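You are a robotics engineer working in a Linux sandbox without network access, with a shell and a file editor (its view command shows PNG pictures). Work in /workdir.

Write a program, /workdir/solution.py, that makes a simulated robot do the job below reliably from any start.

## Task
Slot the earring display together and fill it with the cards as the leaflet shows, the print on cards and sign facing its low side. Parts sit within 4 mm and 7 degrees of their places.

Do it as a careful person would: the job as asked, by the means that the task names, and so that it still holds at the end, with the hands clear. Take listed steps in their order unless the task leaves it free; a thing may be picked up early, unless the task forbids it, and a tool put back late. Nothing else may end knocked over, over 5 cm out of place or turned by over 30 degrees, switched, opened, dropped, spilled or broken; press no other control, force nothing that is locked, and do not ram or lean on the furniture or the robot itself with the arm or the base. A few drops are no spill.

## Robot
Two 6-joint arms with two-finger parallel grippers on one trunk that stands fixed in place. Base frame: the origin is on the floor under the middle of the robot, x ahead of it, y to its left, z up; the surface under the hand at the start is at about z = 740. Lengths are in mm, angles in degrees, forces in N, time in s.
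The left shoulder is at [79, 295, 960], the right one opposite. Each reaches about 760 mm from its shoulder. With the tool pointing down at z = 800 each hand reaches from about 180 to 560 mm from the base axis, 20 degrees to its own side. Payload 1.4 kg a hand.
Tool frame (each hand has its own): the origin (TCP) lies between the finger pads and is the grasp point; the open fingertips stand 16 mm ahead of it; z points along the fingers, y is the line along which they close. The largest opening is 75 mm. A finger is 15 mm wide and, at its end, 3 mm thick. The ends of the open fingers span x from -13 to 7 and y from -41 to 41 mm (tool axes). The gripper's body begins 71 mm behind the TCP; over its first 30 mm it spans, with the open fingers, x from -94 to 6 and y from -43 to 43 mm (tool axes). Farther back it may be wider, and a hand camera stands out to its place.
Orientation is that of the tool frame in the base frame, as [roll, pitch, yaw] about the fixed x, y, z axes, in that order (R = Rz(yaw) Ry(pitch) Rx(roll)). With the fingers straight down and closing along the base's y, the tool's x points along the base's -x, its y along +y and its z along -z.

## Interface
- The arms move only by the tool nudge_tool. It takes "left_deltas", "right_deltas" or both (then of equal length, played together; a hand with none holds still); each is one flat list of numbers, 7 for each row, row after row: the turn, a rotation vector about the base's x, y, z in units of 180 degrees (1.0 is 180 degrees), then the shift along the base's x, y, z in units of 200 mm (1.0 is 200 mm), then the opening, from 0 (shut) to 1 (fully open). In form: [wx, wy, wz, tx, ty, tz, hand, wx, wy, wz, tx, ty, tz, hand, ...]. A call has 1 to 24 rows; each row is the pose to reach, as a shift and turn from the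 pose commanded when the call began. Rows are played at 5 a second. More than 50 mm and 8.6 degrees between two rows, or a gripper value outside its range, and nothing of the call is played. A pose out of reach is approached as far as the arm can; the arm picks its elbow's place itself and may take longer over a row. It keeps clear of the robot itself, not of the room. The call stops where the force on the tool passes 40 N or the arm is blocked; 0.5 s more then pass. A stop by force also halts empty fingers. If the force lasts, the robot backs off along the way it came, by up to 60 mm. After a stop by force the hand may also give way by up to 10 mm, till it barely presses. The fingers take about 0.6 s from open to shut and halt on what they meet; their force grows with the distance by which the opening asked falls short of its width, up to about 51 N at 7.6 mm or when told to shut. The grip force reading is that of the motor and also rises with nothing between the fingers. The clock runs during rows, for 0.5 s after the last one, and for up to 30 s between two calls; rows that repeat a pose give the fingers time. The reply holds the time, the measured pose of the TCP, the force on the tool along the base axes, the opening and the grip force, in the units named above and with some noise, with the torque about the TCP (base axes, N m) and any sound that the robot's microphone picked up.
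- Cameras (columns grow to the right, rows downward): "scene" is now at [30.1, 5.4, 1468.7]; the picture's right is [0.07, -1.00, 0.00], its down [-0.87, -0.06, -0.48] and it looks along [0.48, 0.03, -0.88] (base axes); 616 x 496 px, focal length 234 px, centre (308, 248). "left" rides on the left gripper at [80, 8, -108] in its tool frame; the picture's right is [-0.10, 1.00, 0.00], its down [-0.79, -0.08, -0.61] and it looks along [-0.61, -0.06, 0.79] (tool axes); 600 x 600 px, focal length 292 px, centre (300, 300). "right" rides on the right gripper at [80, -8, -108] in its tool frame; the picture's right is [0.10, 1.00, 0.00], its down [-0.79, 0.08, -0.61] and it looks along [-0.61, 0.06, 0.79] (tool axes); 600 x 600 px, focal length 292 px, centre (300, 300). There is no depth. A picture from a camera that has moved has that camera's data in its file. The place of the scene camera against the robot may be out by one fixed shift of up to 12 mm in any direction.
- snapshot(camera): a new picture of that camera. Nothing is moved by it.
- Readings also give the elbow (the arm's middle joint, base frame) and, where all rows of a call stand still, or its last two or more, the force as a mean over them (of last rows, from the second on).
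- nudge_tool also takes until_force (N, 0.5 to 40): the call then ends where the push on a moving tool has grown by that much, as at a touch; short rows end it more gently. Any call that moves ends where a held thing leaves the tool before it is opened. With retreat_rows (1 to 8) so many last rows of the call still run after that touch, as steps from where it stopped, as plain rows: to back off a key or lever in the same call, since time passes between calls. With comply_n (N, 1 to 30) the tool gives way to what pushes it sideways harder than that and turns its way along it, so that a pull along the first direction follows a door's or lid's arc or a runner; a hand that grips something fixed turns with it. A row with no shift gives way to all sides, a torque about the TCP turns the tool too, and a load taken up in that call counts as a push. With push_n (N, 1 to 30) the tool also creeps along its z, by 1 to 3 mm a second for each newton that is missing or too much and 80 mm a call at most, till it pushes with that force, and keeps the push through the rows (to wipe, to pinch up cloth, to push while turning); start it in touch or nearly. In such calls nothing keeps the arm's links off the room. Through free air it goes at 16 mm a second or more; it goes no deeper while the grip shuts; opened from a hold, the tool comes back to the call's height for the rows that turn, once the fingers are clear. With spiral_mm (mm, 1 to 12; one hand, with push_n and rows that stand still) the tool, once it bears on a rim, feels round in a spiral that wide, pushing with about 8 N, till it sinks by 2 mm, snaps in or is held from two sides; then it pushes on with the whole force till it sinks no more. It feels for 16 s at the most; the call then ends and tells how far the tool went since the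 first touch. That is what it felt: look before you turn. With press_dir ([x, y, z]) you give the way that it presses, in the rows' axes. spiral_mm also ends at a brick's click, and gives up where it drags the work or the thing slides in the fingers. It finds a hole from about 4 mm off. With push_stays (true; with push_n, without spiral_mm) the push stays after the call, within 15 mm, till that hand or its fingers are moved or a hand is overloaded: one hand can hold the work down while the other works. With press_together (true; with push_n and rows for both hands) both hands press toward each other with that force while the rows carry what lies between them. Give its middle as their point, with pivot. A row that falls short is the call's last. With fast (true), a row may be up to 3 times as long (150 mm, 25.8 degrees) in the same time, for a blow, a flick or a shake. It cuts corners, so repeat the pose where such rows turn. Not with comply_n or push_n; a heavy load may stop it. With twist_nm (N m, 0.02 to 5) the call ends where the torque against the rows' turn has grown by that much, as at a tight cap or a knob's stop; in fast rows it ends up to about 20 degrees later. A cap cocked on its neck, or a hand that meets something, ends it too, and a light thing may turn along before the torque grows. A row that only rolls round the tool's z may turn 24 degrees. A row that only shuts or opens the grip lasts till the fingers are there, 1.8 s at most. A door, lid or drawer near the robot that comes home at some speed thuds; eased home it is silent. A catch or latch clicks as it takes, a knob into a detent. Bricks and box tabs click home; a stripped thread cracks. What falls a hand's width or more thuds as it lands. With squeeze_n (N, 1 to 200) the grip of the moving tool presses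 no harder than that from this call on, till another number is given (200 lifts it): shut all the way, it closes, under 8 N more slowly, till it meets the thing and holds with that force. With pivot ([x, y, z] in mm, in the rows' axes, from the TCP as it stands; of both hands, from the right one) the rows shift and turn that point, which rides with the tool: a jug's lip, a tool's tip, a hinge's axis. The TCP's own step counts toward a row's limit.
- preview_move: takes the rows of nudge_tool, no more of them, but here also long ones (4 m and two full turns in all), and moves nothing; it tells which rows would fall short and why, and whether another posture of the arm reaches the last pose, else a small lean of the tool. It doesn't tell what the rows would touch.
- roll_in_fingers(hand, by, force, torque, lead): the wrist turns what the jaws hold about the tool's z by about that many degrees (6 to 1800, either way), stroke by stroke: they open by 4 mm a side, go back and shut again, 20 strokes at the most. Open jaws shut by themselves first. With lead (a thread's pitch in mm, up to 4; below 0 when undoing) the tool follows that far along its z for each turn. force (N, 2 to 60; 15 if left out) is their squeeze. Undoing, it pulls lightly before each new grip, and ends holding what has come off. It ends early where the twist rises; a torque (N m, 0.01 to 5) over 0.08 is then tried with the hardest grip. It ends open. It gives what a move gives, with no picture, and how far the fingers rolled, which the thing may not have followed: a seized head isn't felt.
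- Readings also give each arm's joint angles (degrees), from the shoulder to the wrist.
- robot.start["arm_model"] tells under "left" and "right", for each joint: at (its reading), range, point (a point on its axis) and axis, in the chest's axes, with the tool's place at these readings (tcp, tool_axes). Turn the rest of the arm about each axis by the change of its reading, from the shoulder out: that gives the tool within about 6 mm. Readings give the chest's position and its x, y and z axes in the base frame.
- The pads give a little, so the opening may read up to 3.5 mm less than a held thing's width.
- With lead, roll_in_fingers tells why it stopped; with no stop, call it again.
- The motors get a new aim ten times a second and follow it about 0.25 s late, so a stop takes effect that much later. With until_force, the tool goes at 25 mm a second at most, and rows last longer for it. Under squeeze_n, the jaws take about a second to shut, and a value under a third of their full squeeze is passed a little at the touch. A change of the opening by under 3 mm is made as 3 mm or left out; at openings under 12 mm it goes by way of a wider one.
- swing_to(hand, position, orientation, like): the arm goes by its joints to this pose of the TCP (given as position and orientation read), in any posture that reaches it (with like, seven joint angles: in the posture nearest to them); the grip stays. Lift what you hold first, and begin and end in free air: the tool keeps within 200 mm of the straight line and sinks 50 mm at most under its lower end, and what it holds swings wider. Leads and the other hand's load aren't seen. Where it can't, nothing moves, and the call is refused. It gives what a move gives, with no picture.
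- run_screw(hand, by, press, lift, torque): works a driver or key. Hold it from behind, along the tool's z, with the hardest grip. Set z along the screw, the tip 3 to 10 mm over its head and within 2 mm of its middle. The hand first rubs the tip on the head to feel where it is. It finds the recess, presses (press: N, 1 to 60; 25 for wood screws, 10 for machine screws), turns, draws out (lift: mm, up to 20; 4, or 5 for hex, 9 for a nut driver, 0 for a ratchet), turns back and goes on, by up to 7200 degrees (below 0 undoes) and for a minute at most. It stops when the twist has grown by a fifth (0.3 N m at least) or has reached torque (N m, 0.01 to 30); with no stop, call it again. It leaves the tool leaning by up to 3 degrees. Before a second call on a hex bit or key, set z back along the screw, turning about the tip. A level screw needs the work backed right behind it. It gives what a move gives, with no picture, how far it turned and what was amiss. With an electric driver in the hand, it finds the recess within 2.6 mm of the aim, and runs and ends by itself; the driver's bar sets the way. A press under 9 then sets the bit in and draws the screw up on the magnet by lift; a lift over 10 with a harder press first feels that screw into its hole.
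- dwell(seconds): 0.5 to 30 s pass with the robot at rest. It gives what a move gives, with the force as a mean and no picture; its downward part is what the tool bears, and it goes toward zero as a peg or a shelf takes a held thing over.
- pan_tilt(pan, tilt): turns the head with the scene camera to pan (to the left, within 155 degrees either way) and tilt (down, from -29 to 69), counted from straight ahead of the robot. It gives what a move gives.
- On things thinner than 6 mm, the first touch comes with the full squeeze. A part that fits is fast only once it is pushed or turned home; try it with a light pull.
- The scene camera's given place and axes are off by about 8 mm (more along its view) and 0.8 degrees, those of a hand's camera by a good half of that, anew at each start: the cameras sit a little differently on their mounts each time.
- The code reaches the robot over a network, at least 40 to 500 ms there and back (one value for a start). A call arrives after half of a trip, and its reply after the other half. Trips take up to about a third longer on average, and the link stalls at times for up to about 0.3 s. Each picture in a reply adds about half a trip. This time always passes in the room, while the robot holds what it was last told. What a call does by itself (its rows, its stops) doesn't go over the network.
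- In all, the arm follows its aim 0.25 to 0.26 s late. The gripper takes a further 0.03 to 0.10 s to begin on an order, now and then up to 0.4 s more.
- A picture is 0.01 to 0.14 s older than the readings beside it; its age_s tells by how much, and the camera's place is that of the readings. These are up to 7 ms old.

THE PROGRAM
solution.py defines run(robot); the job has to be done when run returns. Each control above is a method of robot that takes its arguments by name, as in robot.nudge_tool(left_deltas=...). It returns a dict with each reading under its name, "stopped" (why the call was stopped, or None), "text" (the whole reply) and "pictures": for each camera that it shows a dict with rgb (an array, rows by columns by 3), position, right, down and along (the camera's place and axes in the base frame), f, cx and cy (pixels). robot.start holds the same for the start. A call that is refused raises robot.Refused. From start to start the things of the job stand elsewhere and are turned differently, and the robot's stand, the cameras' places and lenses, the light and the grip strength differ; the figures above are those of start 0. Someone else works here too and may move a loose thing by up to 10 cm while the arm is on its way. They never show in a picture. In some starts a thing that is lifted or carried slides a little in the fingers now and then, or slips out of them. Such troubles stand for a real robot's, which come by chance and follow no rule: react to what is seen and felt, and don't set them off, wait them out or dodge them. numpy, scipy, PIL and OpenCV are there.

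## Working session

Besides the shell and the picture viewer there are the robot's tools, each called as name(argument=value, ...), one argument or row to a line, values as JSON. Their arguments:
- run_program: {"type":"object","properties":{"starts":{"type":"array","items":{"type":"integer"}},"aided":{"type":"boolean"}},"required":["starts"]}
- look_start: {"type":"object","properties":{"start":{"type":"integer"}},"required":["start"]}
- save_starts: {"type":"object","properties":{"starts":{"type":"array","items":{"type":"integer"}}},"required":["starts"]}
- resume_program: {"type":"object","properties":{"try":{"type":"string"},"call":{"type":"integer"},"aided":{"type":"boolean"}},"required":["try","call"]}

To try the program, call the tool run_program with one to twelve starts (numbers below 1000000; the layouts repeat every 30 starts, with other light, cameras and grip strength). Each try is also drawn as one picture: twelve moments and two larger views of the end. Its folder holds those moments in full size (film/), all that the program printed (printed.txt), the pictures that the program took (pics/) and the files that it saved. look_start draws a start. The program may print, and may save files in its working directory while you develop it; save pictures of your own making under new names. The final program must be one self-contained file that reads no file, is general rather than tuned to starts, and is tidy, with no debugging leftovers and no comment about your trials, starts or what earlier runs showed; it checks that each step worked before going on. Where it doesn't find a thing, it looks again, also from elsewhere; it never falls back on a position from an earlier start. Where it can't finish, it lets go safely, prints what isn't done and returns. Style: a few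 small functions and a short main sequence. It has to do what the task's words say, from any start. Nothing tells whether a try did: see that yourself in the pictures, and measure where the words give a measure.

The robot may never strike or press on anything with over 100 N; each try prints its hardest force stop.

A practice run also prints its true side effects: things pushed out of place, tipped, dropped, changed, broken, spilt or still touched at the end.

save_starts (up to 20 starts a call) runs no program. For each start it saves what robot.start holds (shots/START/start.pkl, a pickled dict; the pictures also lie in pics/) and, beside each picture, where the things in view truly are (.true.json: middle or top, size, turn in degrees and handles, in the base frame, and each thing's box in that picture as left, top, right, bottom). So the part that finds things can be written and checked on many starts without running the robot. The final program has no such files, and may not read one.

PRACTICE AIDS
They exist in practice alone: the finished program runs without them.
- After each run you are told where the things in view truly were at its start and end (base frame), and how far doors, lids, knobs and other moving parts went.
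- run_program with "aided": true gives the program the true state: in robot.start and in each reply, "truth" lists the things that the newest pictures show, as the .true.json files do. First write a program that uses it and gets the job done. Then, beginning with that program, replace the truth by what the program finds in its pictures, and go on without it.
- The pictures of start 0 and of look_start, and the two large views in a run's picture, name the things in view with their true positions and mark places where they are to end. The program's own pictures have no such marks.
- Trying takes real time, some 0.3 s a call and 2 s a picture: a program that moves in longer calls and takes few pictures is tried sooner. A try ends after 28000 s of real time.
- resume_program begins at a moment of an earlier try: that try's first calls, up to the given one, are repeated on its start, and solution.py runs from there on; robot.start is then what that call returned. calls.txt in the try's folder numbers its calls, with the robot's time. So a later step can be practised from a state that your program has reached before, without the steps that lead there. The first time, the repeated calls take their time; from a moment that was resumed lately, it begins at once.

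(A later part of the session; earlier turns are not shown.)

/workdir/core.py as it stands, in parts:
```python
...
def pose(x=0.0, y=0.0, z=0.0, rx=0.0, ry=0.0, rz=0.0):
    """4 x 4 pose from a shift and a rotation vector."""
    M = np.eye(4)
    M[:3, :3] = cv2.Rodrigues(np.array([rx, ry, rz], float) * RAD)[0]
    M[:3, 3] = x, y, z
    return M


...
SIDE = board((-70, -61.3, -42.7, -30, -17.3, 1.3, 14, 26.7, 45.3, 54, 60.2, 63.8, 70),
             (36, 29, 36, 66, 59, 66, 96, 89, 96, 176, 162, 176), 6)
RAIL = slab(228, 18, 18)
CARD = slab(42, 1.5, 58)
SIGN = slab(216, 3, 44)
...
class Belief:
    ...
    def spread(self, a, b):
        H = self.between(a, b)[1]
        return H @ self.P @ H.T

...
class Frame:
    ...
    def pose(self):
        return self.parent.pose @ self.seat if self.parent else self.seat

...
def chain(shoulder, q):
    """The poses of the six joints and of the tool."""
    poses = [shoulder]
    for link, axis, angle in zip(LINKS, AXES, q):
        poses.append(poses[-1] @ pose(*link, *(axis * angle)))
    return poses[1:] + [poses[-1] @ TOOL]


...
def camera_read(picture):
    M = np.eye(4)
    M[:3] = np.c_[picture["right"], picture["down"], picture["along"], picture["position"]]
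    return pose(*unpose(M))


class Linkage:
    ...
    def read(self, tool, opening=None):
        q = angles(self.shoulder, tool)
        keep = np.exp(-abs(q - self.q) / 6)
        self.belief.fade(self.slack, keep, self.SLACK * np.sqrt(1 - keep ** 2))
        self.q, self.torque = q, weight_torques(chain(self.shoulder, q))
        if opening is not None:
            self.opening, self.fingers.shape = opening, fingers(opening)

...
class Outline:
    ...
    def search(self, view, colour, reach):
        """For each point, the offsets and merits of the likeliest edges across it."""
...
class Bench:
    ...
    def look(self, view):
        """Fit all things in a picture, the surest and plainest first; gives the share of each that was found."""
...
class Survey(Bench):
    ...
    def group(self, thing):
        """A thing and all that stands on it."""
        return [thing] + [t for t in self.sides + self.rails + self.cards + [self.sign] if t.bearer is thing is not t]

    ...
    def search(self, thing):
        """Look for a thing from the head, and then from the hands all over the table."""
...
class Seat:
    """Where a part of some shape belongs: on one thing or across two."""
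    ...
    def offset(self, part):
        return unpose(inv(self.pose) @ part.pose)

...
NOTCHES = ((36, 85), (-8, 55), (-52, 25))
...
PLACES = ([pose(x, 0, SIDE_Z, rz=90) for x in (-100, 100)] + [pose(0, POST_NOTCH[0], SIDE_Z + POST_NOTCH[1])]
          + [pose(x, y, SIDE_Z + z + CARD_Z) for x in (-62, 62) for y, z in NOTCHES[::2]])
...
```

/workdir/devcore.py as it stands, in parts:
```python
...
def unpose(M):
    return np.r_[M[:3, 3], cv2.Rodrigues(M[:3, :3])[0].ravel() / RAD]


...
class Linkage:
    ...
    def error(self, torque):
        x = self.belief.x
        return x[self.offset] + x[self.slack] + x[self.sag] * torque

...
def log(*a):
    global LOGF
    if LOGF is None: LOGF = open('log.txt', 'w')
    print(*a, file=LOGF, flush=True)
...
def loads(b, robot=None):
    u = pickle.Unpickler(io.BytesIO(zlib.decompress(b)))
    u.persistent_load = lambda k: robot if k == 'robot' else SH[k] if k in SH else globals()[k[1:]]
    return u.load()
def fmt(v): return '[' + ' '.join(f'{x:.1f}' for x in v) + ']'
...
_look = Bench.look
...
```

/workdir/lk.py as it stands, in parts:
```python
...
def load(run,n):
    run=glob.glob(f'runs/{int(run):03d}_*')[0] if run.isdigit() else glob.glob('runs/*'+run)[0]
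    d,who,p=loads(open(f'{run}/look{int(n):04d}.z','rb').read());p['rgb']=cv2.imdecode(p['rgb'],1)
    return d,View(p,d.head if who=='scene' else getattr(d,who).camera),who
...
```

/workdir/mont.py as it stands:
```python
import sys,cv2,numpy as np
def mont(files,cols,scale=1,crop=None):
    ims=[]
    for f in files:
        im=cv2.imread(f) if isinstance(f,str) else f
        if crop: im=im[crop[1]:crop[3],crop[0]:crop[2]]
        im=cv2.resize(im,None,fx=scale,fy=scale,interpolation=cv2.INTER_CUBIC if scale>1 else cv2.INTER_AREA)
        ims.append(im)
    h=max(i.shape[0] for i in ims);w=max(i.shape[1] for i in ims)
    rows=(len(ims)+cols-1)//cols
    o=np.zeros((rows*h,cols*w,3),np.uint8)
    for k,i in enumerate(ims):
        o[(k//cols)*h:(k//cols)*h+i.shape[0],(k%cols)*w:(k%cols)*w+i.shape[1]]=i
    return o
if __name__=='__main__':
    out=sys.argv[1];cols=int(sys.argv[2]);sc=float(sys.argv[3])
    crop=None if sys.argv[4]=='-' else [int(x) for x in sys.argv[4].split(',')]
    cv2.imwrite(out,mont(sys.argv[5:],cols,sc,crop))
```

```bash
cd /workdir && cat > dn.py <<'E'
# dn.py RUN starts : belief before / after the look that follows each descent
from lk import *
import re
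def seat_of(d,p):
    if p.shape is SIDE: c=[Seat(SIDE,[d.base],pl) for pl in PLACES[:2]]
    elif p.shape is RAIL: c=[Seat(RAIL,d.sides,pose(y,0,z)) for y,z in NOTCHES]
    elif p.shape is SIGN: c=[Seat(SIGN,d.sides,pose(62,0,162))]
    else: c=[Seat(CARD,[r],pose(x,0,8)) for r in d.rails for x in(-62,0,62)]
    return min(c,key=lambda s:norm(s.offset(p)[:3]))
if __name__=='__main__':
  for st in sys.argv[2:]:
    run=f'{int(sys.argv[1]):03d}_start{st}';L=open(f'runs/{run}/log.txt').read().split('\n')
    for i,l in enumerate(L):
        if 'DOWN' in l and 'hover' in L[i-3]:
            n=int(L[i-2].split()[0]);d,v,who=load(run,n);a=next(a for a in d.arms if a.held);p=a.held;s=seat_of(d,p)
            sd=np.sqrt(d.belief.spread(s.bearers[0],p).diagonal())[:2]
            print(st,n,p.name[:4],a.name[0],'J',a.q[:3].round().astype(int),'hov',L[i-3].split('n',1)[1].split(' ',1)[1][:40] if 0 else re.search(r'n\d \[\S+ \S+ \S+',L[i-3]).group(),'| pre',fmt(s.offset(p)[:3]),'| post',re.search(r'\[.*?\]',l).group(),'q',' '.join(re.search(r'\*(\d+)',x).group(1) if '*' in x else '-' for x in L[i-2:i]))
E
python3 dn.py 26 0 4 19
```

```text
0 155 side r J [48 51 64] hov n5 [-0.1 -0.5 -1.7 | pre [-0.2 0.3 10.8] | post [-0.9 -0.0 11.3] q 62 51
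0 190 side r J [ 42   9 129] hov n2 [0.6 0.3 -0.4 | pre [-0.1 -0.4 8.8] | post [-1.0 -0.1 8.4] q 56 48
0 230 rail r J [34 30 93] hov n3 [0.8 -0.4 -0.9 | pre [-0.4 0.6 7.5] | post [-0.6 0.9 7.5] q 74 71
0 303 rail l J [-44  44  77] hov n1 [-0.2 -0.1 0.8 | pre [-0.3 0.4 7.3] | post [-0.1 0.7 7.5] q 81 81
0 361 rail l J [-58  44  85] hov n3 [-0.8 0.1 -1.6 | pre [-0.6 -0.2 6.7] | post [-0.9 -0.1 7.8] q 75 82
0 414 red  l J [-41  51  49] hov n3 [0.3 0.1 0.3 | pre [0.1 2.5 10.7] | post [1.4 2.4 10.1] q 61 72
0 475 red  l J [-41  52  56] hov n4 [-0.1 0.3 1.0 | pre [-0.3 0.2 2.1] | post [0.0 0.5 2.5] q 80 81
0 504 red  l J [-42  52  56] hov n1 [-0.1 -0.1 -1.3 | pre [0.2 0.1 2.1] | post [0.8 -0.0 3.0] q 65 84
0 554 red  r J [34 24 97] hov n1 [0.2 0.3 1.3 | pre [-1.6 1.0 9.9] | post [-2.3 2.6 10.5] q 83 62
0 603 yell l J [-36  43  69] hov n2 [0.8 0.5 0.5 | pre [1.2 0.4 7.8] | post [2.1 0.7 9.5] q 60 63
0 644 yell l J [-44  43  70] hov n1 [-0.1 0.5 1.2 | pre [-0.6 -0.3 1.0] | post [0.6 -0.4 1.7] q 80 51
0 683 yell l J [-56  47  58] hov n1 [-0.6 -0.4 -0.1 | pre [0.3 1.3 8.7] | post [0.8 1.7 9.8] q 58 64
0 722 gree l J [-37  32  95] hov n1 [0.1 -0.2 1.0 | pre [0.1 -0.5 1.3] | post [0.2 0.2 1.2] q 63 59
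0 761 gree l J [-57  40  81] hov n1 [0.5 -0.5 -0.5 | pre [-0.9 0.1 1.7] | post [-0.4 0.5 2.6] q 70 67
0 816 gree l J [-64  47  68] hov n1 [0.7 -0.1 1.2 | pre [0.0 -0.0 0.8] | post [0.6 0.2 1.4] q 66 68
0 853 sign r J [32 33 66] hov n1 [0.1 -0.3 0.0 | pre [-0.4 0.3 7.3] | post [-1.7 0.1 7.8] q 54 73
0 896 sign r J [31 27 75] hov n1 [-0.4 -0.0 -0.5 | pre [-0.1 -0.6 8.0] | post [-0.6 0.4 8.8] q 62 69
4 115 side r J [ 43  24 113] hov n3 [-0.4 -0.5 -0.7 | pre [-0.0 0.4 10.0] | post [-0.2 0.4 8.7] q 63 59
4 150 side r J [ 11   8 136] hov n3 [0.8 -0.1 0.0 | pre [1.2 -0.0 12.3] | post [0.5 -0.3 11.6] q 58 57
4 192 rail r J [26 34 89] hov n2 [0.4 -0.3 0.3 | pre [-0.9 -0.3 4.5] | post [2.5 -0.2 4.8] q 65 73
4 235 rail r J [ 24  26 108] hov n3 [-0.5 -0.1 0.4 | pre [-1.3 -0.8 7.4] | post [0.2 -1.0 7.9] q 73 71
4 304 rail r J [ 37  28 115] hov n1 [-0.2 0.2 -0.8 | pre [0.6 0.7 6.1] | post [0.9 0.6 6.9] q 73 76
4 463 red  l J [-42  41  69] hov n3 [-0.4 0.0 1.7 | pre [-0.5 0.3 1.8] | post [0.3 -0.3 2.3] q 62 64
4 503 red  r J [22 27 89] hov n3 [-0.0 -0.4 -0.8 | pre [-0.3 1.0 3.3] | post [2.1 0.3 2.5] q 76 57
4 544 red  r J [ 8 24 95] hov n3 [-0.4 0.5 1.2 | pre [0.4 -0.1 2.9] | post [1.3 -0.4 2.6] q 76 57
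4 582 yell l J [-48  42  69] hov n1 [-0.0 -0.5 0.2 | pre [1.7 0.8 8.6] | post [2.6 0.1 8.9] q 58 59
4 631 yell l J [-50  45  66] hov n2 [0.6 0.3 2.7 | pre [2.3 0.9 8.1] | post [2.0 0.6 8.6] q 76 62
4 679 yell r J [ 14  17 109] hov n4 [0.4 -0.1 -0.4 | pre [0.2 0.2 2.7] | post [3.3 0.1 3.1] q 74 64
4 720 gree l J [-58  49  69] hov n4 [-0.6 -0.4 -3.3 | pre [1.0 0.7 8.4] | post [1.2 0.2 8.7] q 76 61
4 760 gree l J [-57  50  63] hov n4 [-0.7 -0.2 -1.3 | pre [0.3 0.0 3.8] | post [-0.1 -0.4 3.0] q 78 51
4 816 gree l J [-55  45  71] hov n4 [0.1 -0.4 -0.6 | pre [1.7 0.8 8.6] | post [2.3 -0.9 8.9] q 77 56
4 863 sign r J [14 27 78] hov n1 [-0.6 -0.1 0.9 | pre [-0.8 0.5 5.4] | post [1.7 -0.9 7.3] q 64 49
4 899 sign r J [ 4 31 77] hov n2 [0.4 0.1 0.5 | pre [-0.1 1.1 17.1] | post [0.4 3.1 18.6] q 47 75
4 946 sign r J [ 2 35 73] hov n2 [-0.3 -0.6 0.2 | pre [-0.9 -0.8 7.1] | post [0.4 1.7 8.6] q 50 65
4 986 sign r J [ 0 38 67] hov n2 [-0.1 0.2 -0.4 | pre [-0.6 0.5 8.2] | post [1.0 2.1 8.8] q 71 70
19 113 side r J [47 34 95] hov n5 [-0.7 -0.7 -1.3 | pre [0.1 0.0 9.6] | post [-0.9 -0.1 9.7] q 67 45
19 148 side r J [ 22   9 134] hov n1 [-0.2 0.4 0.0 | pre [0.3 -0.1 8.7] | post [-0.4 0.0 8.8] q 66 50
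19 189 rail l J [-40  50  61] hov n1 [-0.2 0.1 0.9 | pre [0.1 0.1 8.1] | post [-0.5 -0.7 8.3] q 75 66
19 249 rail l J [-48  59  51] hov n2 [-0.5 0.2 0.6 | pre [1.4 0.8 6.8] | post [-0.8 1.0 6.7] q 76 78
19 306 rail l J [-54  58  58] hov n4 [-0.5 -0.0 1.2 | pre [1.0 1.4 5.7] | post [-0.1 0.7 6.3] q 73 75
19 358 red  l J [-37  44  63] hov n1 [0.1 -0.4 -1.0 | pre [0.8 -0.4 3.8] | post [-0.4 -0.0 3.6] q 69 68
19 394 red  l J [-41  47  59] hov n3 [0.2 -0.1 0.9 | pre [1.3 0.4 7.4] | post [0.1 -0.2 8.0] q 75 73
19 432 red  r J [ 12  20 101] hov n1 [-0.7 -0.3 0.3 | pre [-0.8 0.1 9.2] | post [-1.6 -1.5 9.8] q 83 60
19 482 yell l J [-46  48  61] hov n1 [0.4 -0.2 0.6 | pre [0.1 0.7 3.1] | post [-0.2 -0.3 3.5] q 70 70
19 522 yell l J [-46  44  69] hov n4 [-0.6 -0.5 0.2 | pre [0.4 0.2 8.6] | post [-1.0 0.4 8.6] q 81 58
19 565 yell r J [ 18  14 113] hov n3 [-0.5 0.5 0.4 | pre [-0.3 0.9 8.8] | post [0.1 -0.4 9.3] q 60 52
19 630 gree l J [-52  45  74] hov n2 [0.7 0.4 1.2 | pre [-0.1 0.5 0.7] | post [-1.5 0.2 1.1] q 76 59
19 663 gree l J [-54  48  69] hov n1 [0.2 -0.2 -2.5 | pre [1.0 0.5 5.4] | post [-1.0 0.2 6.1] q 76 52
19 715 gree l J [-52  48  68] hov n2 [0.4 0.2 1.3 | pre [0.3 0.9 2.3] | post [-1.4 0.4 2.9] q 65 60
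19 753 sign r J [24 33 67] hov n1 [-0.7 -0.0 0.7 | pre [-1.0 1.9 7.1] | post [-3.4 -0.4 7.1] q 74 58
```

```bash
cd /workdir && sed -n '/ 674 \| 66[0-9] t\| 67[0-9] t/,/STATE/p' runs/026_start4/log.txt | head -24 | cut -c1-260; python3 lk.py 026_start4 679 680 -c110 -s1.2 -p0,0,20
```

```text
 660 t1219 close_on yellow card True w0.6 off[-0.6 0.0 1.1 -0.0 0.2 -0.0]
 663 t1229 go right n3 q[15, 15, 106, 56, 20, -78]
 664 t1229 look left 
 665 t1229 look right base82 holder81 rail73 rail78 rail77 side60 side57 red64 yell*61 red64 red72
 668 t1243 go left n2 q[-61, 17, 77, 57, 27, -61]
 669 t1243 look left base82 holder84 stand84 rail65 rail66 side40 side66 sign70 yell77 red84 red81 yell*73 yell84 red88
 670 t1243 look right base81 holder77 rail71 rail77 rail73 side60 side54 red59 yell*54 red75
 671 t1247 hover right n1 [-0.1 -0.7 -0.4 -0.2 -0.1 0.0]
 672 t1247 look left base82 holder84 stand84 rail74 rail69 side53 side65 sign69 yell76 red84 red76 yell*73 yell84 red88
 673 t1247 look right base83 holder76 rail69 rail79 rail75 side59 side62 red63 yell*66 red68
 677 t1257 hover right n4 [0.4 -0.1 -0.4 -0.1 -0.0 -0.0]
 679 t1259 look left base81 holder84 stand84 rail72 rail69 side42 side65 sign68 yell76 red82 red95 yell*74 yell82 red86
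 680 t1259 look right base84 holder81 rail70 rail80 rail76 side62 side56 red68 yell*64 red61
   DOWN yellow card [3.3 0.1 3.1] [3.3 0.1 3.1] r-0.0
 683 t1262 look left base80 holder83 stand84 rail74 rail69 side55 side65 sign67 yell76 red83 red92 yell*72 yell83 red86
 684 t1262 look right base84 holder81 rail73 rail79 rail75 side61 side55 red68 red60 yell*66
   pressed [0.0 0.0 -5.0] -> [3.5 -0.4 0.5] [3.5 -0.1 0.5] r0.1 
 688 t1268 look left base80 holder83 stand82 rail75 rail68 side47 side66 sign70 yell80 red83 red81 yell70 yell83 red87
 689 t1268 look right base81 holder75 rail71 rail76 rail64 side58 side51 red61 yell63 yell65 yell70 red65
  STATE LEAN0.4 side h0.2 x0.1 r1.1; side h0.6 x0.3 r-0.2; rail h-0.1 x0.0 r0.2; rail h-0.1 x-0.1 r-0.2; rail h2.2 x0.1 r0.5; yell h0.4 x1.1 r1.1;
679 left base78 holder78 stand80 rail69 rail66 side41 side65 sign66 gree70 yell72 gree68 red83 red94 yell*71 yell78 red85
680 right base82 holder80 rail68 rail78 rail74 side61 side53 red68 yell*60 red60 gree64
```

View /workdir/v/a.png

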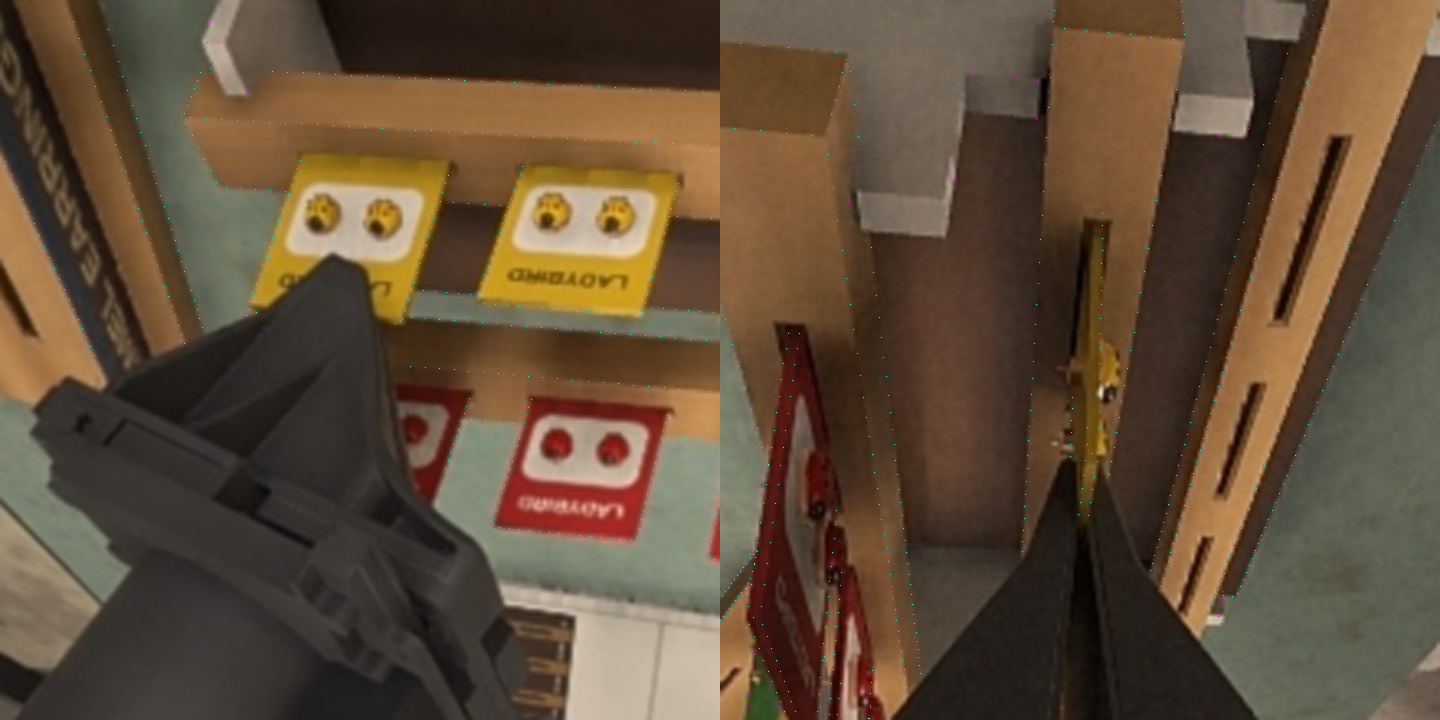

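```bash
cd /workdir && cat > x.py <<'E'
from dn import *
import devcore
for run,ns in (('026_start4',(672,673,679,680,683,684,688,689)),):
  for n in ns:
    d,v,who=load(run,n);p=next((a.held for a in d.arms if a.held),None) or p0(d)
    idx=d.cards.index(p);p0=lambda d,i=idx:d.cards[i]
    s=seat_of(d,p);print(n,who,'before',fmt(s.offset(p)),'rail',fmt(unpose(inv(d.base.pose)@s.bearers[0].pose)))
    f=devcore.fit
    def ft(view,t,*a,**k):
        o=s.offset(p);r=f(view,t,*a,**k)
        if abs(s.offset(p)-o)[0]>0.4: print('     ',t.name,t is p,t is s.bearers[0],r and round(r,2),fmt(s.offset(p)))
        return r
    devcore.fit=ft;devcore._look(d,v);devcore.fit=f
E
python3 x.py
```

```text
672 left before [-0.0 -0.7 15.5 -0.2 -0.1 0.0] rail [0.1 -8.0 62.5 0.0 0.0 0.1]
      yellow card True False 0.74 [0.9 -0.8 15.4 0.1 0.4 0.1]
673 right before [3.1 -0.8 14.9 0.1 0.3 0.0] rail [0.1 -8.0 62.5 -0.1 0.1 0.1]
679 left before [0.2 0.2 2.7 0.1 -0.1 -0.1] rail [0.1 -8.0 62.6 -0.1 0.0 0.1]
      yellow card True False 0.71 [0.9 0.4 3.2 0.2 0.2 0.0]
680 right before [3.4 0.1 2.9 0.1 0.1 -0.0] rail [0.2 -8.1 62.5 -0.1 0.1 0.1]
683 left before [2.1 -0.0 0.8 0.0 -0.0 0.2] rail [0.2 -8.1 62.6 -0.1 0.0 0.1]
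      yellow card True False 0.68 [1.5 0.2 0.6 0.2 0.0 0.3]
684 right before [4.1 0.1 0.0 0.1 -0.0 0.3] rail [0.3 -8.1 62.6 -0.2 0.1 0.1]
      base False False 0.82 [3.6 -0.2 0.3 0.1 0.1 0.4]
688 left before [1.3 0.4 1.3 0.2 0.0 0.4] rail [0.3 -8.1 62.6 -0.2 0.1 0.1]
689 right before [1.0 0.2 0.7 1.7 -0.2 0.6] rail [0.3 -8.2 62.6 -0.3 0.1 0.1]
```

```bash
cd /workdir && cat > x.py <<'E'
from dn import *
import re
for run in ('026_start4','026_start19','026_start0','023_start3'):
  ns=sorted(int(re.findall(r'look(\d+)',f)[0]) for f in glob.glob(f'runs/{run}/look*.z'));out={'left':[],'right':[]}
  for n in ns[::1]:
    if n+1 in ns and n%3==0:
        d,v,who=load(run,n);e,_,w2=load(run,n+1)
        if who!=w2 and w2!='scene':
            a,b=getattr(d,w2),getattr(e,w2)
            out[w2].append(unpose(inv(chain(a.shoulder,a.q)[-1])@chain(b.shoulder,b.q)[-1]))
  for k,o in out.items(): o=np.array(o);print(run,k,len(o),'mean',o.mean(0).round(2),'sd',o.std(0).round(2),'mount',unpose(getattr(d,k).mount).round(2))
E
python3 x.py
```

```text
026_start4 left 15 mean [-0.62 -0.81  0.35  0.05  0.05  0.04] sd [0.18 0.16 0.2  0.03 0.02 0.02] mount [  80.43    7.9  -108.2   -28.46  -31.33   91.73]
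026_start4 right 38 mean [ 1.21  0.58 -0.24  0.04  0.03  0.03] sd [1.11 1.28 0.39 0.17 0.08 0.09] mount [  77.99   -9.05 -106.01  -30.61  -27.7    81.1 ]
026_start19 left 19 mean [ 0.83 -0.21 -0.26  0.07 -0.04 -0.06] sd [0.16 0.16 0.2  0.03 0.03 0.03] mount [  79.25    8.23 -107.87  -28.44  -31.38   91.86]
026_start19 right 16 mean [-0.48  0.76 -0.24  0.01  0.04 -0.03] sd [0.82 1.03 0.5  0.05 0.05 0.04] mount [  81.43   -7.71 -107.2   -30.54  -27.74   81.16]
026_start0 left 24 mean [ 0.01  0.24 -0.26 -0.09 -0.12  0.  ] sd [0.61 0.33 0.32 0.13 0.15 0.05] mount [  79.58    7.64 -107.77  -28.25  -31.32   91.8 ]
026_start0 right 16 mean [-0.31 -0.69  0.07 -0.07 -0.04 -0.03] sd [1.07 0.44 0.51 0.11 0.05 0.08] mount [  79.5    -6.27 -106.89  -30.39  -27.66   81.19]
023_start3 left 28 mean [-0.02 -0.94 -0.21  0.01 -0.01  0.03] sd [0.22 0.39 0.19 0.04 0.03 0.04] mount [  80.25    8.53 -107.84  -28.44  -31.31   91.7 ]
023_start3 right 3 mean [ 0.46  1.25 -0.84 -0.02 -0.05 -0.  ] sd [0.55 0.86 0.44 0.02 0.02 0.01] mount [  80.65   -9.12 -106.95  -30.59  -27.7    81.08]
```

```bash
cd /workdir && cat > x.py <<'E'
from dn import *
import re
for run in ('026_start4',):
  ns=sorted(int(re.findall(r'look(\d+)',f)[0]) for f in glob.glob(f'runs/{run}/look*.z'))
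  for n in ns:
    if n+1 in ns and 400<n<760:
        d,v,who=load(run,n);e,_,w2=load(run,n+1)
        if who!=w2 and w2!='scene':
            a,b=getattr(d,w2),getattr(e,w2)
            A,B=chain(a.shoulder,a.q)[-1],chain(b.shoulder,b.q)[-1]
            print(n,w2[0],a.q.round().astype(int),'tool',fmt(unpose(inv(A)@B)),'world',fmt((B-A)[:3,3]),'aim-q',fmt(a.aim-a.q), 'held' if a.held else '')
E
python3 x.py | cut -c1-170 | awk 'NR%2==0'
```

```text
409 r [ 24  27 109  45   2 -68] tool [2.2 0.1 -0.2 0.0 0.0 0.0] world [-0.0 -2.2 0.2] aim-q [0.2 0.5 0.1 -0.1 0.3 -0.0] held
449 l [-42  40  62  53 -25  38] tool [-0.6 -0.8 0.4 0.1 0.0 0.0] world [-0.8 -0.8 0.1] aim-q [0.2 0.8 0.3 -0.4 -0.1 0.5] held
457 l [-42  40  66  48 -25  38] tool [-0.6 -0.8 0.4 0.0 0.0 0.0] world [-0.8 -0.7 0.1] aim-q [0.1 0.5 0.7 -0.7 0.2 0.2] held
467 l [-42  41  70  45 -25  38] tool [-0.4 -0.8 0.8 -0.0 -0.0 0.0] world [-0.8 -0.8 -0.4] aim-q [0.1 0.9 0.2 0.8 0.4 0.1] held
489 r [ 22  25  83  66  20 -69] tool [2.5 0.2 -0.5 -0.1 -0.0 -0.0] world [-0.1 -2.5 -0.4] aim-q [0.5 0.5 -0.4 -0.3 -0.1 0.7] held
497 r [ 22  26  86  61  20 -69] tool [2.3 -0.0 -0.8 -0.0 -0.1 -0.0] world [0.1 -2.4 -0.1] aim-q [0.3 0.6 0.2 -0.3 0.1 0.3] held
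507 r [ 22  27  89  58  20 -69] tool [2.7 -0.1 -0.7 0.0 -0.1 0.0] world [0.2 -2.8 -0.3] aim-q [-0.1 0.6 0.0 0.4 -0.1 0.0] held
530 r [  8  22  90  67  31 -83] tool [2.3 -0.0 -1.0 -0.0 0.0 0.1] world [0.1 -2.4 -0.3] aim-q [0.4 1.1 -1.4 0.1 -0.1 0.6] held
538 r [  8  23  92  62  31 -83] tool [2.4 0.1 -0.8 -0.1 0.0 0.0] world [-0.0 -2.5 -0.6] aim-q [0.4 0.8 -0.2 -0.0 0.1 0.3] held
548 r [  8  24  95  60  31 -83] tool [2.6 -0.0 -1.0 0.0 -0.1 0.0] world [0.1 -2.7 -0.5] aim-q [-0.1 0.6 0.0 0.4 -0.6 0.1] held
570 l [-48  41  65  56 -17  34] tool [-0.5 -1.0 0.4 0.1 0.1 0.0] world [-0.9 -0.7 -0.1] aim-q [0.2 1.2 -1.4 0.2 -0.5 0.5] held
578 l [-48  42  68  52 -18  34] tool [-0.7 -1.2 0.4 0.0 0.1 0.0] world [-1.1 -0.9 -0.0] aim-q [0.1 0.8 -0.2 0.2 0.3 0.1] held
586 l [-48  42  69  50 -17  34] tool [-0.8 -0.8 0.3 0.1 0.1 0.0] world [-0.7 -0.9 0.1] aim-q [0.1 0.8 0.2 0.5 0.4 0.1] held
594 l [-48  43  69  50 -17  34] tool [-0.4 -0.6 0.2 0.1 0.1 0.1] world [-0.6 -0.5 -0.0] aim-q [-0.0 0.7 -0.3 0.7 0.0 0.1] held
603 l [-48  43  61  59 -17  34] tool [-0.8 -0.8 0.0 0.0 0.1 0.0] world [-0.7 -0.8 0.4] aim-q [0.1 -0.9 -0.4 0.2 0.0 0.2] 
623 l [-50  45  60  46 -22  29] tool [-0.9 -0.8 0.2 0.0 0.0 0.0] world [-0.7 -0.9 0.4] aim-q [0.1 -0.3 0.5 -0.3 -0.1 0.0] held
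631 l [-50  45  66  40 -22  29] tool [-0.6 -0.9 0.3 0.0 -0.0 0.0] world [-0.9 -0.7 0.2] aim-q [0.1 0.8 0.9 -1.0 0.5 0.0] held
639 l [-50  45  67  40 -22  29] tool [-0.6 -0.8 0.1 0.1 0.1 0.1] world [-0.7 -0.6 0.3] aim-q [0.1 0.6 0.1 1.0 0.5 0.3] held
648 l [-50  45  61  46 -22  29] tool [-0.6 -0.9 0.4 -0.0 0.0 -0.0] world [-0.8 -0.8 0.1] aim-q [0.1 -0.6 -1.1 0.7 -0.1 0.3] 
669 r [ 15  15 105  56  20 -76] tool [2.8 0.7 -0.1 -0.2 0.1 0.1] world [-0.6 -2.6 -0.9] aim-q [-0.0 0.5 0.4 -0.2 0.1 -0.1] held
679 r [ 14  17 109  50  21 -76] tool [2.5 0.2 -0.6 -0.0 -0.0 0.0] world [-0.1 -2.5 -0.3] aim-q [0.0 0.6 0.1 -0.1 0.2 0.1] held
688 r [ 14  14 104  59  21 -77] tool [2.4 -0.1 -0.8 0.0 -0.1 -0.0] world [0.1 -2.5 -0.1] aim-q [-0.0 -0.4 -0.7 0.2 -0.0 -0.1] 
710 l [-58  47  67  29 -21  21] tool [0.3 -1.3 0.9 0.1 0.2 -0.0] world [-1.3 -0.5 -0.8] aim-q [-0.1 0.9 -0.3 0.3 0.0 0.2] held
720 l [-58  49  69  25 -21  21] tool [-0.5 -0.9 0.5 0.0 0.0 0.0] world [-0.9 -0.8 0.0] aim-q [0.1 0.9 0.6 -0.6 0.1 0.4] held
728 l [-58  50  70  24 -21  21] tool [-0.8 -0.7 0.3 0.0 0.0 0.0] world [-0.6 -0.9 0.3] aim-q [-0.0 0.7 0.4 1.0 0.4 0.1] held
747 l [-57  49  58  54 -13  26] tool [-0.5 -0.5 0.2 -0.0 0.1 0.0] world [-0.4 -0.5 0.1] aim-q [0.2 0.2 0.3 -0.6 -0.2 0.6] held
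753 l [-57  49  62  49 -14  26] tool [-0.6 -0.8 0.3 0.1 0.1 0.0] world [-0.7 -0.8 0.0] aim-q [0.2 0.6 -0.1 0.2 0.3 0.1] held
```

```bash
cd /workdir && cat > x.py <<'E'
from dn import *
import re
for run in ('026_start4','026_start19','026_start0','026_start22'):
  ns=sorted(int(re.findall(r'look(\d+)',f)[0]) for f in glob.glob(f'runs/{run}/look*.z'));out={'left':[],'right':[]}
  calls=[l.split()[-1] for l in open(f'runs/{run}/calls.txt') if l[0].isdigit()]
  for n in ns:
    if n+1 in ns:
        d,who,_=loads(open(f'runs/{run}/look{n:04d}.z','rb').read());e,w2,p=loads(open(f'runs/{run}/look{n+1:04d}.z','rb').read())
        if who!=w2 and w2!='scene':
            a=getattr(d,w2);A=chain(a.shoulder,a.q)[-1];C=camera_read(p)
            if abs(unpose(inv(A)@C@inv(a.mount))).max()>0.02: out[w2].append((A,C))
  for k,o in out.items():
    X=np.concatenate([np.c_[A[:3,:3],np.eye(3)] for A,C in o]);y=np.concatenate([(C-A)[:3,3] for A,C in o]);m=np.linalg.lstsq(X,y,rcond=None)[0]
    print(run,k,len(o),m.round(2),'res',(y-X@m).reshape(-1,3).std(0).round(2),abs(y-X@m).max().round(2))
E
python3 x.py; cat shots/4/pics/000_right.json | head -c 600
```

```text
026_start4 left 49 [  79.92    8.35 -108.1    -1.1    -0.31   -0.05] res [0.2  0.16 0.29] 0.99
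026_start4 right 117 [  79.2    -8.05 -106.72    0.91   -1.     -0.51] res [0.66 0.48 1.21] 9.76
026_start19 left 72 [  79.75    6.66 -107.85    1.51    0.37   -0.05] res [0.19 0.18 0.24] 1.09
026_start19 right 40 [  79.97   -7.76 -107.93   -1.52    0.12   -0.88] res [0.37 0.28 0.25] 1.71
026_start0 left 81 [  79.8     7.77 -107.69    0.26   -0.44    0.19] res [0.21 0.24 0.34] 1.3
026_start0 right 54 [  79.65   -7.72 -108.09    0.5     1.44   -1.21] res [0.36 0.26 0.29] 1.41
026_start22 left 42 [  79.84   -2.09 -108.22   10.26   -0.71   -0.18] res [0.16 0.17 0.31] 1.29
026_start22 right 18 [  79.85   -7.53 -108.4    -0.3     0.53   -0.98] res [0.18 0.31 0.33] 0.96
{"position": [204.6, -187.1, 1128.2], "right": [-0.0976, 0.9952, 0.006], "down": [0.7879, 0.0736, 0.6114], "along": [0.608, 0.0645, -0.7913], "f": 292.1, "cx": 300.0, "cy": 300.0, "age_s": 0.044}
```

```bash
cd /workdir && sed -n 60,90p runs/026_start0/log.txt | cut -c1-200 | grep -v "^left_\|^right_"; sed -n 196,226p runs/026_start7/log.txt | cut -c1-250; cat > x.py <<'E'
from devcore import *
import glob
for f in sorted(glob.glob('runs/026_start7/ckr*.z')):
    d,_,n=loads(open(f,'rb').read());a=d.left
    print(n,'q',fmt(a.q),'bias',fmt(a.bias),'err',fmt(a.error(a.torque)),fmt(a.pose[:3,3]),a.opening,a.held)
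E
python3 x.py
```

```text
   STOPPED 80 stopped in row 1 (right hand): the force on the tool passed its limit at 40 N (the readings are from after the stop); the commanded pose is now the measured one t: 239.0
lef
  TROUBLE the right arm was stopped: stopped in row 1 (right hand): the force on the tool passed its limit at 40 N (the readings are from after the stop); the c
  RECOVER 80 None
   TEXT 81 ['stops so far: 1, the hardest at 40 N']
 83 t249 go left n1 q[55, -8, 98, 72, 0, 0] err[-0.1 -0.5 1.2 -0.6 0.5 -0.2] bias[-0.1 -0.2 -0.4 0.1 -0.3 0.0]
 85 t259 go right n1 q[-55, -8, 98, 72, 0, 0]
 87 t260 look scene base78 stand70 holder51 rail74 rail62 rail60 side73 side63 sign0
 87 t260 raking ease13.0 [270.2 -316.3 89.1] None
 87 t260 raking ease13.0 [347.9 215.4 -121.5] None
 87 t260 raking ease13.0 [366.7 366.3 30.9] None
 87 t260 choose_path [371.1 -48.7 59.3] n26 rails0 cpu75
 87 t260 hauling right [-112.0 0.0 29.0] 26/26
 88 t292 go right n1 q[-55, -9, 98, 71, 0, 0]
 91 t303 go right n1 q[37, 53, 75, 53, 1, -53]
 92 t303 look right base75 holder86 rail0
 93 t306 hover right n1 [1.3 0.1 1.2 0.2 -0.2 0.2]
 96 t310 close_on base True w12.7 off[2.3 0.0 4.1 0.0 -0.5 -0.0]
 97 t312 pull right [-4.2 -8.8 0.2 1.4 -0.8 0.0] F[5.0 3.6 3.8]
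 98 t314 pull right [-4.8 -9.5 0.6 2.1 -1.3 -0.3] F[4.6 2.2 3.1]
 99 t315 pull right [-2.1 -1.3 0.1 0.5 -0.8 -0.4] F[5.0 2.2 1.7]
 100 t317 pull right [-1.7 -1.8 0.1 0.2 -0.1 0.0] F[4.4 3.1 1.7]
 101 t318 pull right [0.2 -0.4 0.5 -0.0 0.1 0.1] F[4.9 2.3 1.7]
  STATE LEAN1.0 side h0.6 x0.1 r1.7; side h0.2 x-0.2 r0.4; rail h2.0 x0.3 r-1.2; rail h0.7 x0.1 r-0.1;
 257 t471 raking ease1.2 [690.2 230.2 71.9] None
 257 t471 plan rail left [0.0 5.9 23.6] tilt-0 flip1 lean27
 260 t488 go left n3 q[-9, 66, 54, 35, -4, 98]
 261 t488 look left base72 holder72 rail80
 263 t489 look left holder76 rail80
 264 t491 hover left n1 [-0.3 -0.9 1.5 -0.2 -0.0 0.1]
 266 t494 close_on rail True w16.8 off[0.7 0.0 1.8 -0.0 -0.1 0.0]
 269 t507 go left n3 q[5, 59, 65, 54, 27, 7]
 270 t507 look left holder72 rail*52
 279 t523 hover left n8 [-2.1 -1.3 6.7 -1.1 0.1 0.2]
  TROUBLE the left arm fell short
  RECOVER 283 None
  TROUBLE the left arm fell short
  RECOVER 286 None
 287 t541 go left n1 q[55, -8, 98, 72, 0, 0] err[0.4 -1.2 0.4 -0.1 -0.8 -0.0] bias[0.4 4.9 1.1 -3.0 -3.4 -0.3]
 289 t549 go right n1 q[-55, -8, 98, 72, 0, 0]
 291 t550 look scene base83 holder73 stand79 rail78 rail77 rail72 side78 side73 sign0
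 291 t550 plan rail left [30.0 0.0 20.0] tilt-0 flip1 lean0
  TROUBLE the left arm fell short
  RECOVER 294 None
  TROUBLE the left arm fell short
  RECOVER 297 None
 298 t572 go left n1 q[55, -8, 98, 72, 0, 0] err[0.6 -0.8 -0.6 1.0 -0.1 -0.2] bias[0.2 4.7 1.5 -3.0 -3.4 -0.2]
 300 t573 look scene base82 holder74 stand80 rail78 rail77 rail72 side79 side73 sign0
 300 t573 plan rail left [30.0 0.0 20.0] tilt-0 flip1 lean0
  TROUBLE the left arm fell short
  RECOVER 303 None
  TROUBLE the left arm fell short
Traceback (most recent call last):
  File "solution.py", line 1916, in run
283 q [4.5 61.8 65.5 49.2 28.5 10.2] bias [0.4 4.8 1.3 -2.7 -4.1 -0.4] err [0.1 1.1 0.5 0.5 -1.2 -3.6] [504.6 420.4 762.9] 31.7 None
286 q [52.8 -1.6 86.0 77.1 0.6 0.5] bias [0.5 4.5 1.1 -3.0 -3.6 -0.3] err [0.2 0.7 0.6 0.6 -0.9 -3.7] [232.7 527.8 1063.9] 32.0 None
294 q [14.5 47.6 84.8 46.0 -0.6 18.9] bias [0.4 4.9 1.1 -3.0 -3.4 -0.3] err [0.2 1.0 0.5 0.5 -0.9 -3.7] [445.3 410.4 775.9] 32.0 None
297 q [51.6 -0.6 87.3 74.7 3.0 1.4] bias [0.4 4.3 1.3 -2.7 -3.4 -0.3] err [0.2 0.6 0.6 0.6 -0.9 -3.7] [237.1 534.9 1053.9] 32.0 None
303 q [14.1 47.3 85.1 46.5 0.2 18.6] bias [0.2 4.7 1.5 -3.0 -3.4 -0.2] err [0.2 1.0 0.5 0.5 -0.9 -3.7] [442.6 409.8 778.2] 32.0 None
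```

```bash
cd /workdir && grep -n "STOPPED" -B8 -A30 runs/026_start22/log.txt | cut -c1-250 | grep -v "^[0-9]*-left_\|^[0-9]*-right_" | tail -42; ls runs/026_start22/film | tr '\n' ' '; ls runs/026_start22/pics | tail -12 | tr '\n' ' '
```

```text
325- 455 t1038 look left base79 stand75 rail80 rail71 rail70 side68 side60 sign69 red67
326-  STATE LEAN-0.7 side h-0.4 x-0.0 r0.2; side h0.2 x0.2 r-1.6; rail h2.7 x0.2 r0.2; rail h0.1 x0.2 r0.4; rail h0.3 x-0.6 r-0.0; red h0.5 x0.4 r4.2;
327- 455 t1038 plan red card left [0.0 0.0 59.0] tilt30 flip0 lean0
328- 457 t1048 go left n2 q[-18, 37, 91, 54, -30, 91]
329- 458 t1048 look left base69 stand68 holder72 rail77 rail67 rail78 side74 side65 sign62
330- 460 t1050 look left base66 stand68 holder73 rail73 rail73 rail78 side68 side61 sign59
331- 461 t1053 hover left n1 [-0.2 0.5 0.2 0.0 0.0 0.1]
332- 463 t1056 close_on red card True w0.6 off[1.8 0.0 0.6 0.0 -0.1 0.0]
333:   STOPPED 465 stopped in row 6 (left hand): the held thing left the tool; the commanded pose is now the measured one t: 1061.6
343-  TROUBLE the left arm was stopped: stopped in row 6 (left hand): the held thing left the tool; the commanded pose is now the measured one
344-  RECOVER 465 None
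345- 467 t1070 go left n1 q[55, -8, 98, 72, 0, 0]
346- 468 t1076 go right n2 q[-55, -8, 98, 72, 0, 0]
347- 470 t1077 look scene base82 holder73 stand77 rail75 rail73 rail72 side72 side68 sign0 red51
348- 470 t1077 plan red card left [0.0 0.0 59.0] tilt30 flip0 lean0
349- 473 t1089 go left n1 q[-22, 31, 101, 38, -29, 69]
350- 474 t1089 look left base85 holder68 rail62 rail73 rail62 side61
351-Traceback (most recent call last):
352-  File "solution.py", line 1916, in run
353-    d.persist(*steps[k][1:]); k += 1
354-    ~~~~~~~~~^^^^^^^^^^^^^^^
355-  File "solution.py", line 1772, in persist
356-    return step(*arguments)
357-  File "solution.py", line 1751, in set_cards
358-    self.fit_in(*self.next_card(colour))
359-    ~~~~~~~~~~~^^^^^^^^^^^^^^^^^^^^^^^^^
360-  File "solution.py", line 1368, in fit_in
361-    arm, goal = self.take(part, lambda: [seat.pose @ pose(rz=turn) for turn in turns])
362-                ~~~~~~~~~^^^^^^^^^^^^^^^^^^^^^^^^^^^^^^^^^^^^^^^^^^^^^^^^^^^^^^^^^^^^^
363-  File "solution.py", line 1261, in take
00_0s.png 01_39s.png 02_88s.png 03_106s.png 04_171s.png 05_269s.png 06_388s.png 07_542s.png 08_735s.png 09_861s.png 10_1010s.png 11_1089s.png 500_right.json 500_right.png 501_left.json 501_left.png 504_left.json 504_left.png 506_left.json 506_left.png 517_scene.json 517_scene.png 521_left.json 521_left.png 
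```

```bash
cd /workdir && python3 - <<'E'
import cv2
from mont import mont
a=cv2.imread('runs/026_start22/pics/517_scene.png');b=cv2.imread('runs/026_start22/pics/521_left.png')
a=cv2.resize(a[190:340,170:320],(600,600),interpolation=cv2.INTER_CUBIC)
cv2.imwrite('v/a.png',mont([a,b],2))
E
cat runs/026_start22/pics/521_left.json; sed -n 333,342p runs/026_start22/log.txt | cut -c1-200; sed -n 463,470p runs/026_start22/calls.txt
```

```text
{"position": [438.2, 233.9, 884.8], "right": [0.9854, -0.1537, 0.0728], "down": [-0.1262, -0.3738, 0.9189], "along": [-0.1141, -0.9147, -0.3878], "f": 292.1, "cx": 300.0, "cy": 300.0, "age_s": 0.047}   STOPPED 465 stopped in row 6 (left hand): the held thing left the tool; the commanded pose is now the measured one t: 1061.6
left_position: [431.4, 114.3, 924.5]
left_orientation: [-171.9, 32.3, 89.3]
left_force: [-0.1, 0.5, -0.6]
left_ft_torque: [0.0, -0.03, 0.02]
left_gripper_width: 0.0
left_grip_force: 44.6
left_joint angles: [18.9, 33.0, 0.0, 75.5, 69.4, 56.9, -73.5]
left_elbow: [215.1, 247.0, 1182.0]
right_
463 1056.3 s nudge_tool
464 1059.0 s nudge_tool
465 1061.6 s nudge_tool
466 1067.3 s nudge_tool
467 1069.7 s nudge_tool
468 1075.5 s nudge_tool
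469 1076.9 s pan_tilt
470 1077.3 s snapshot
```

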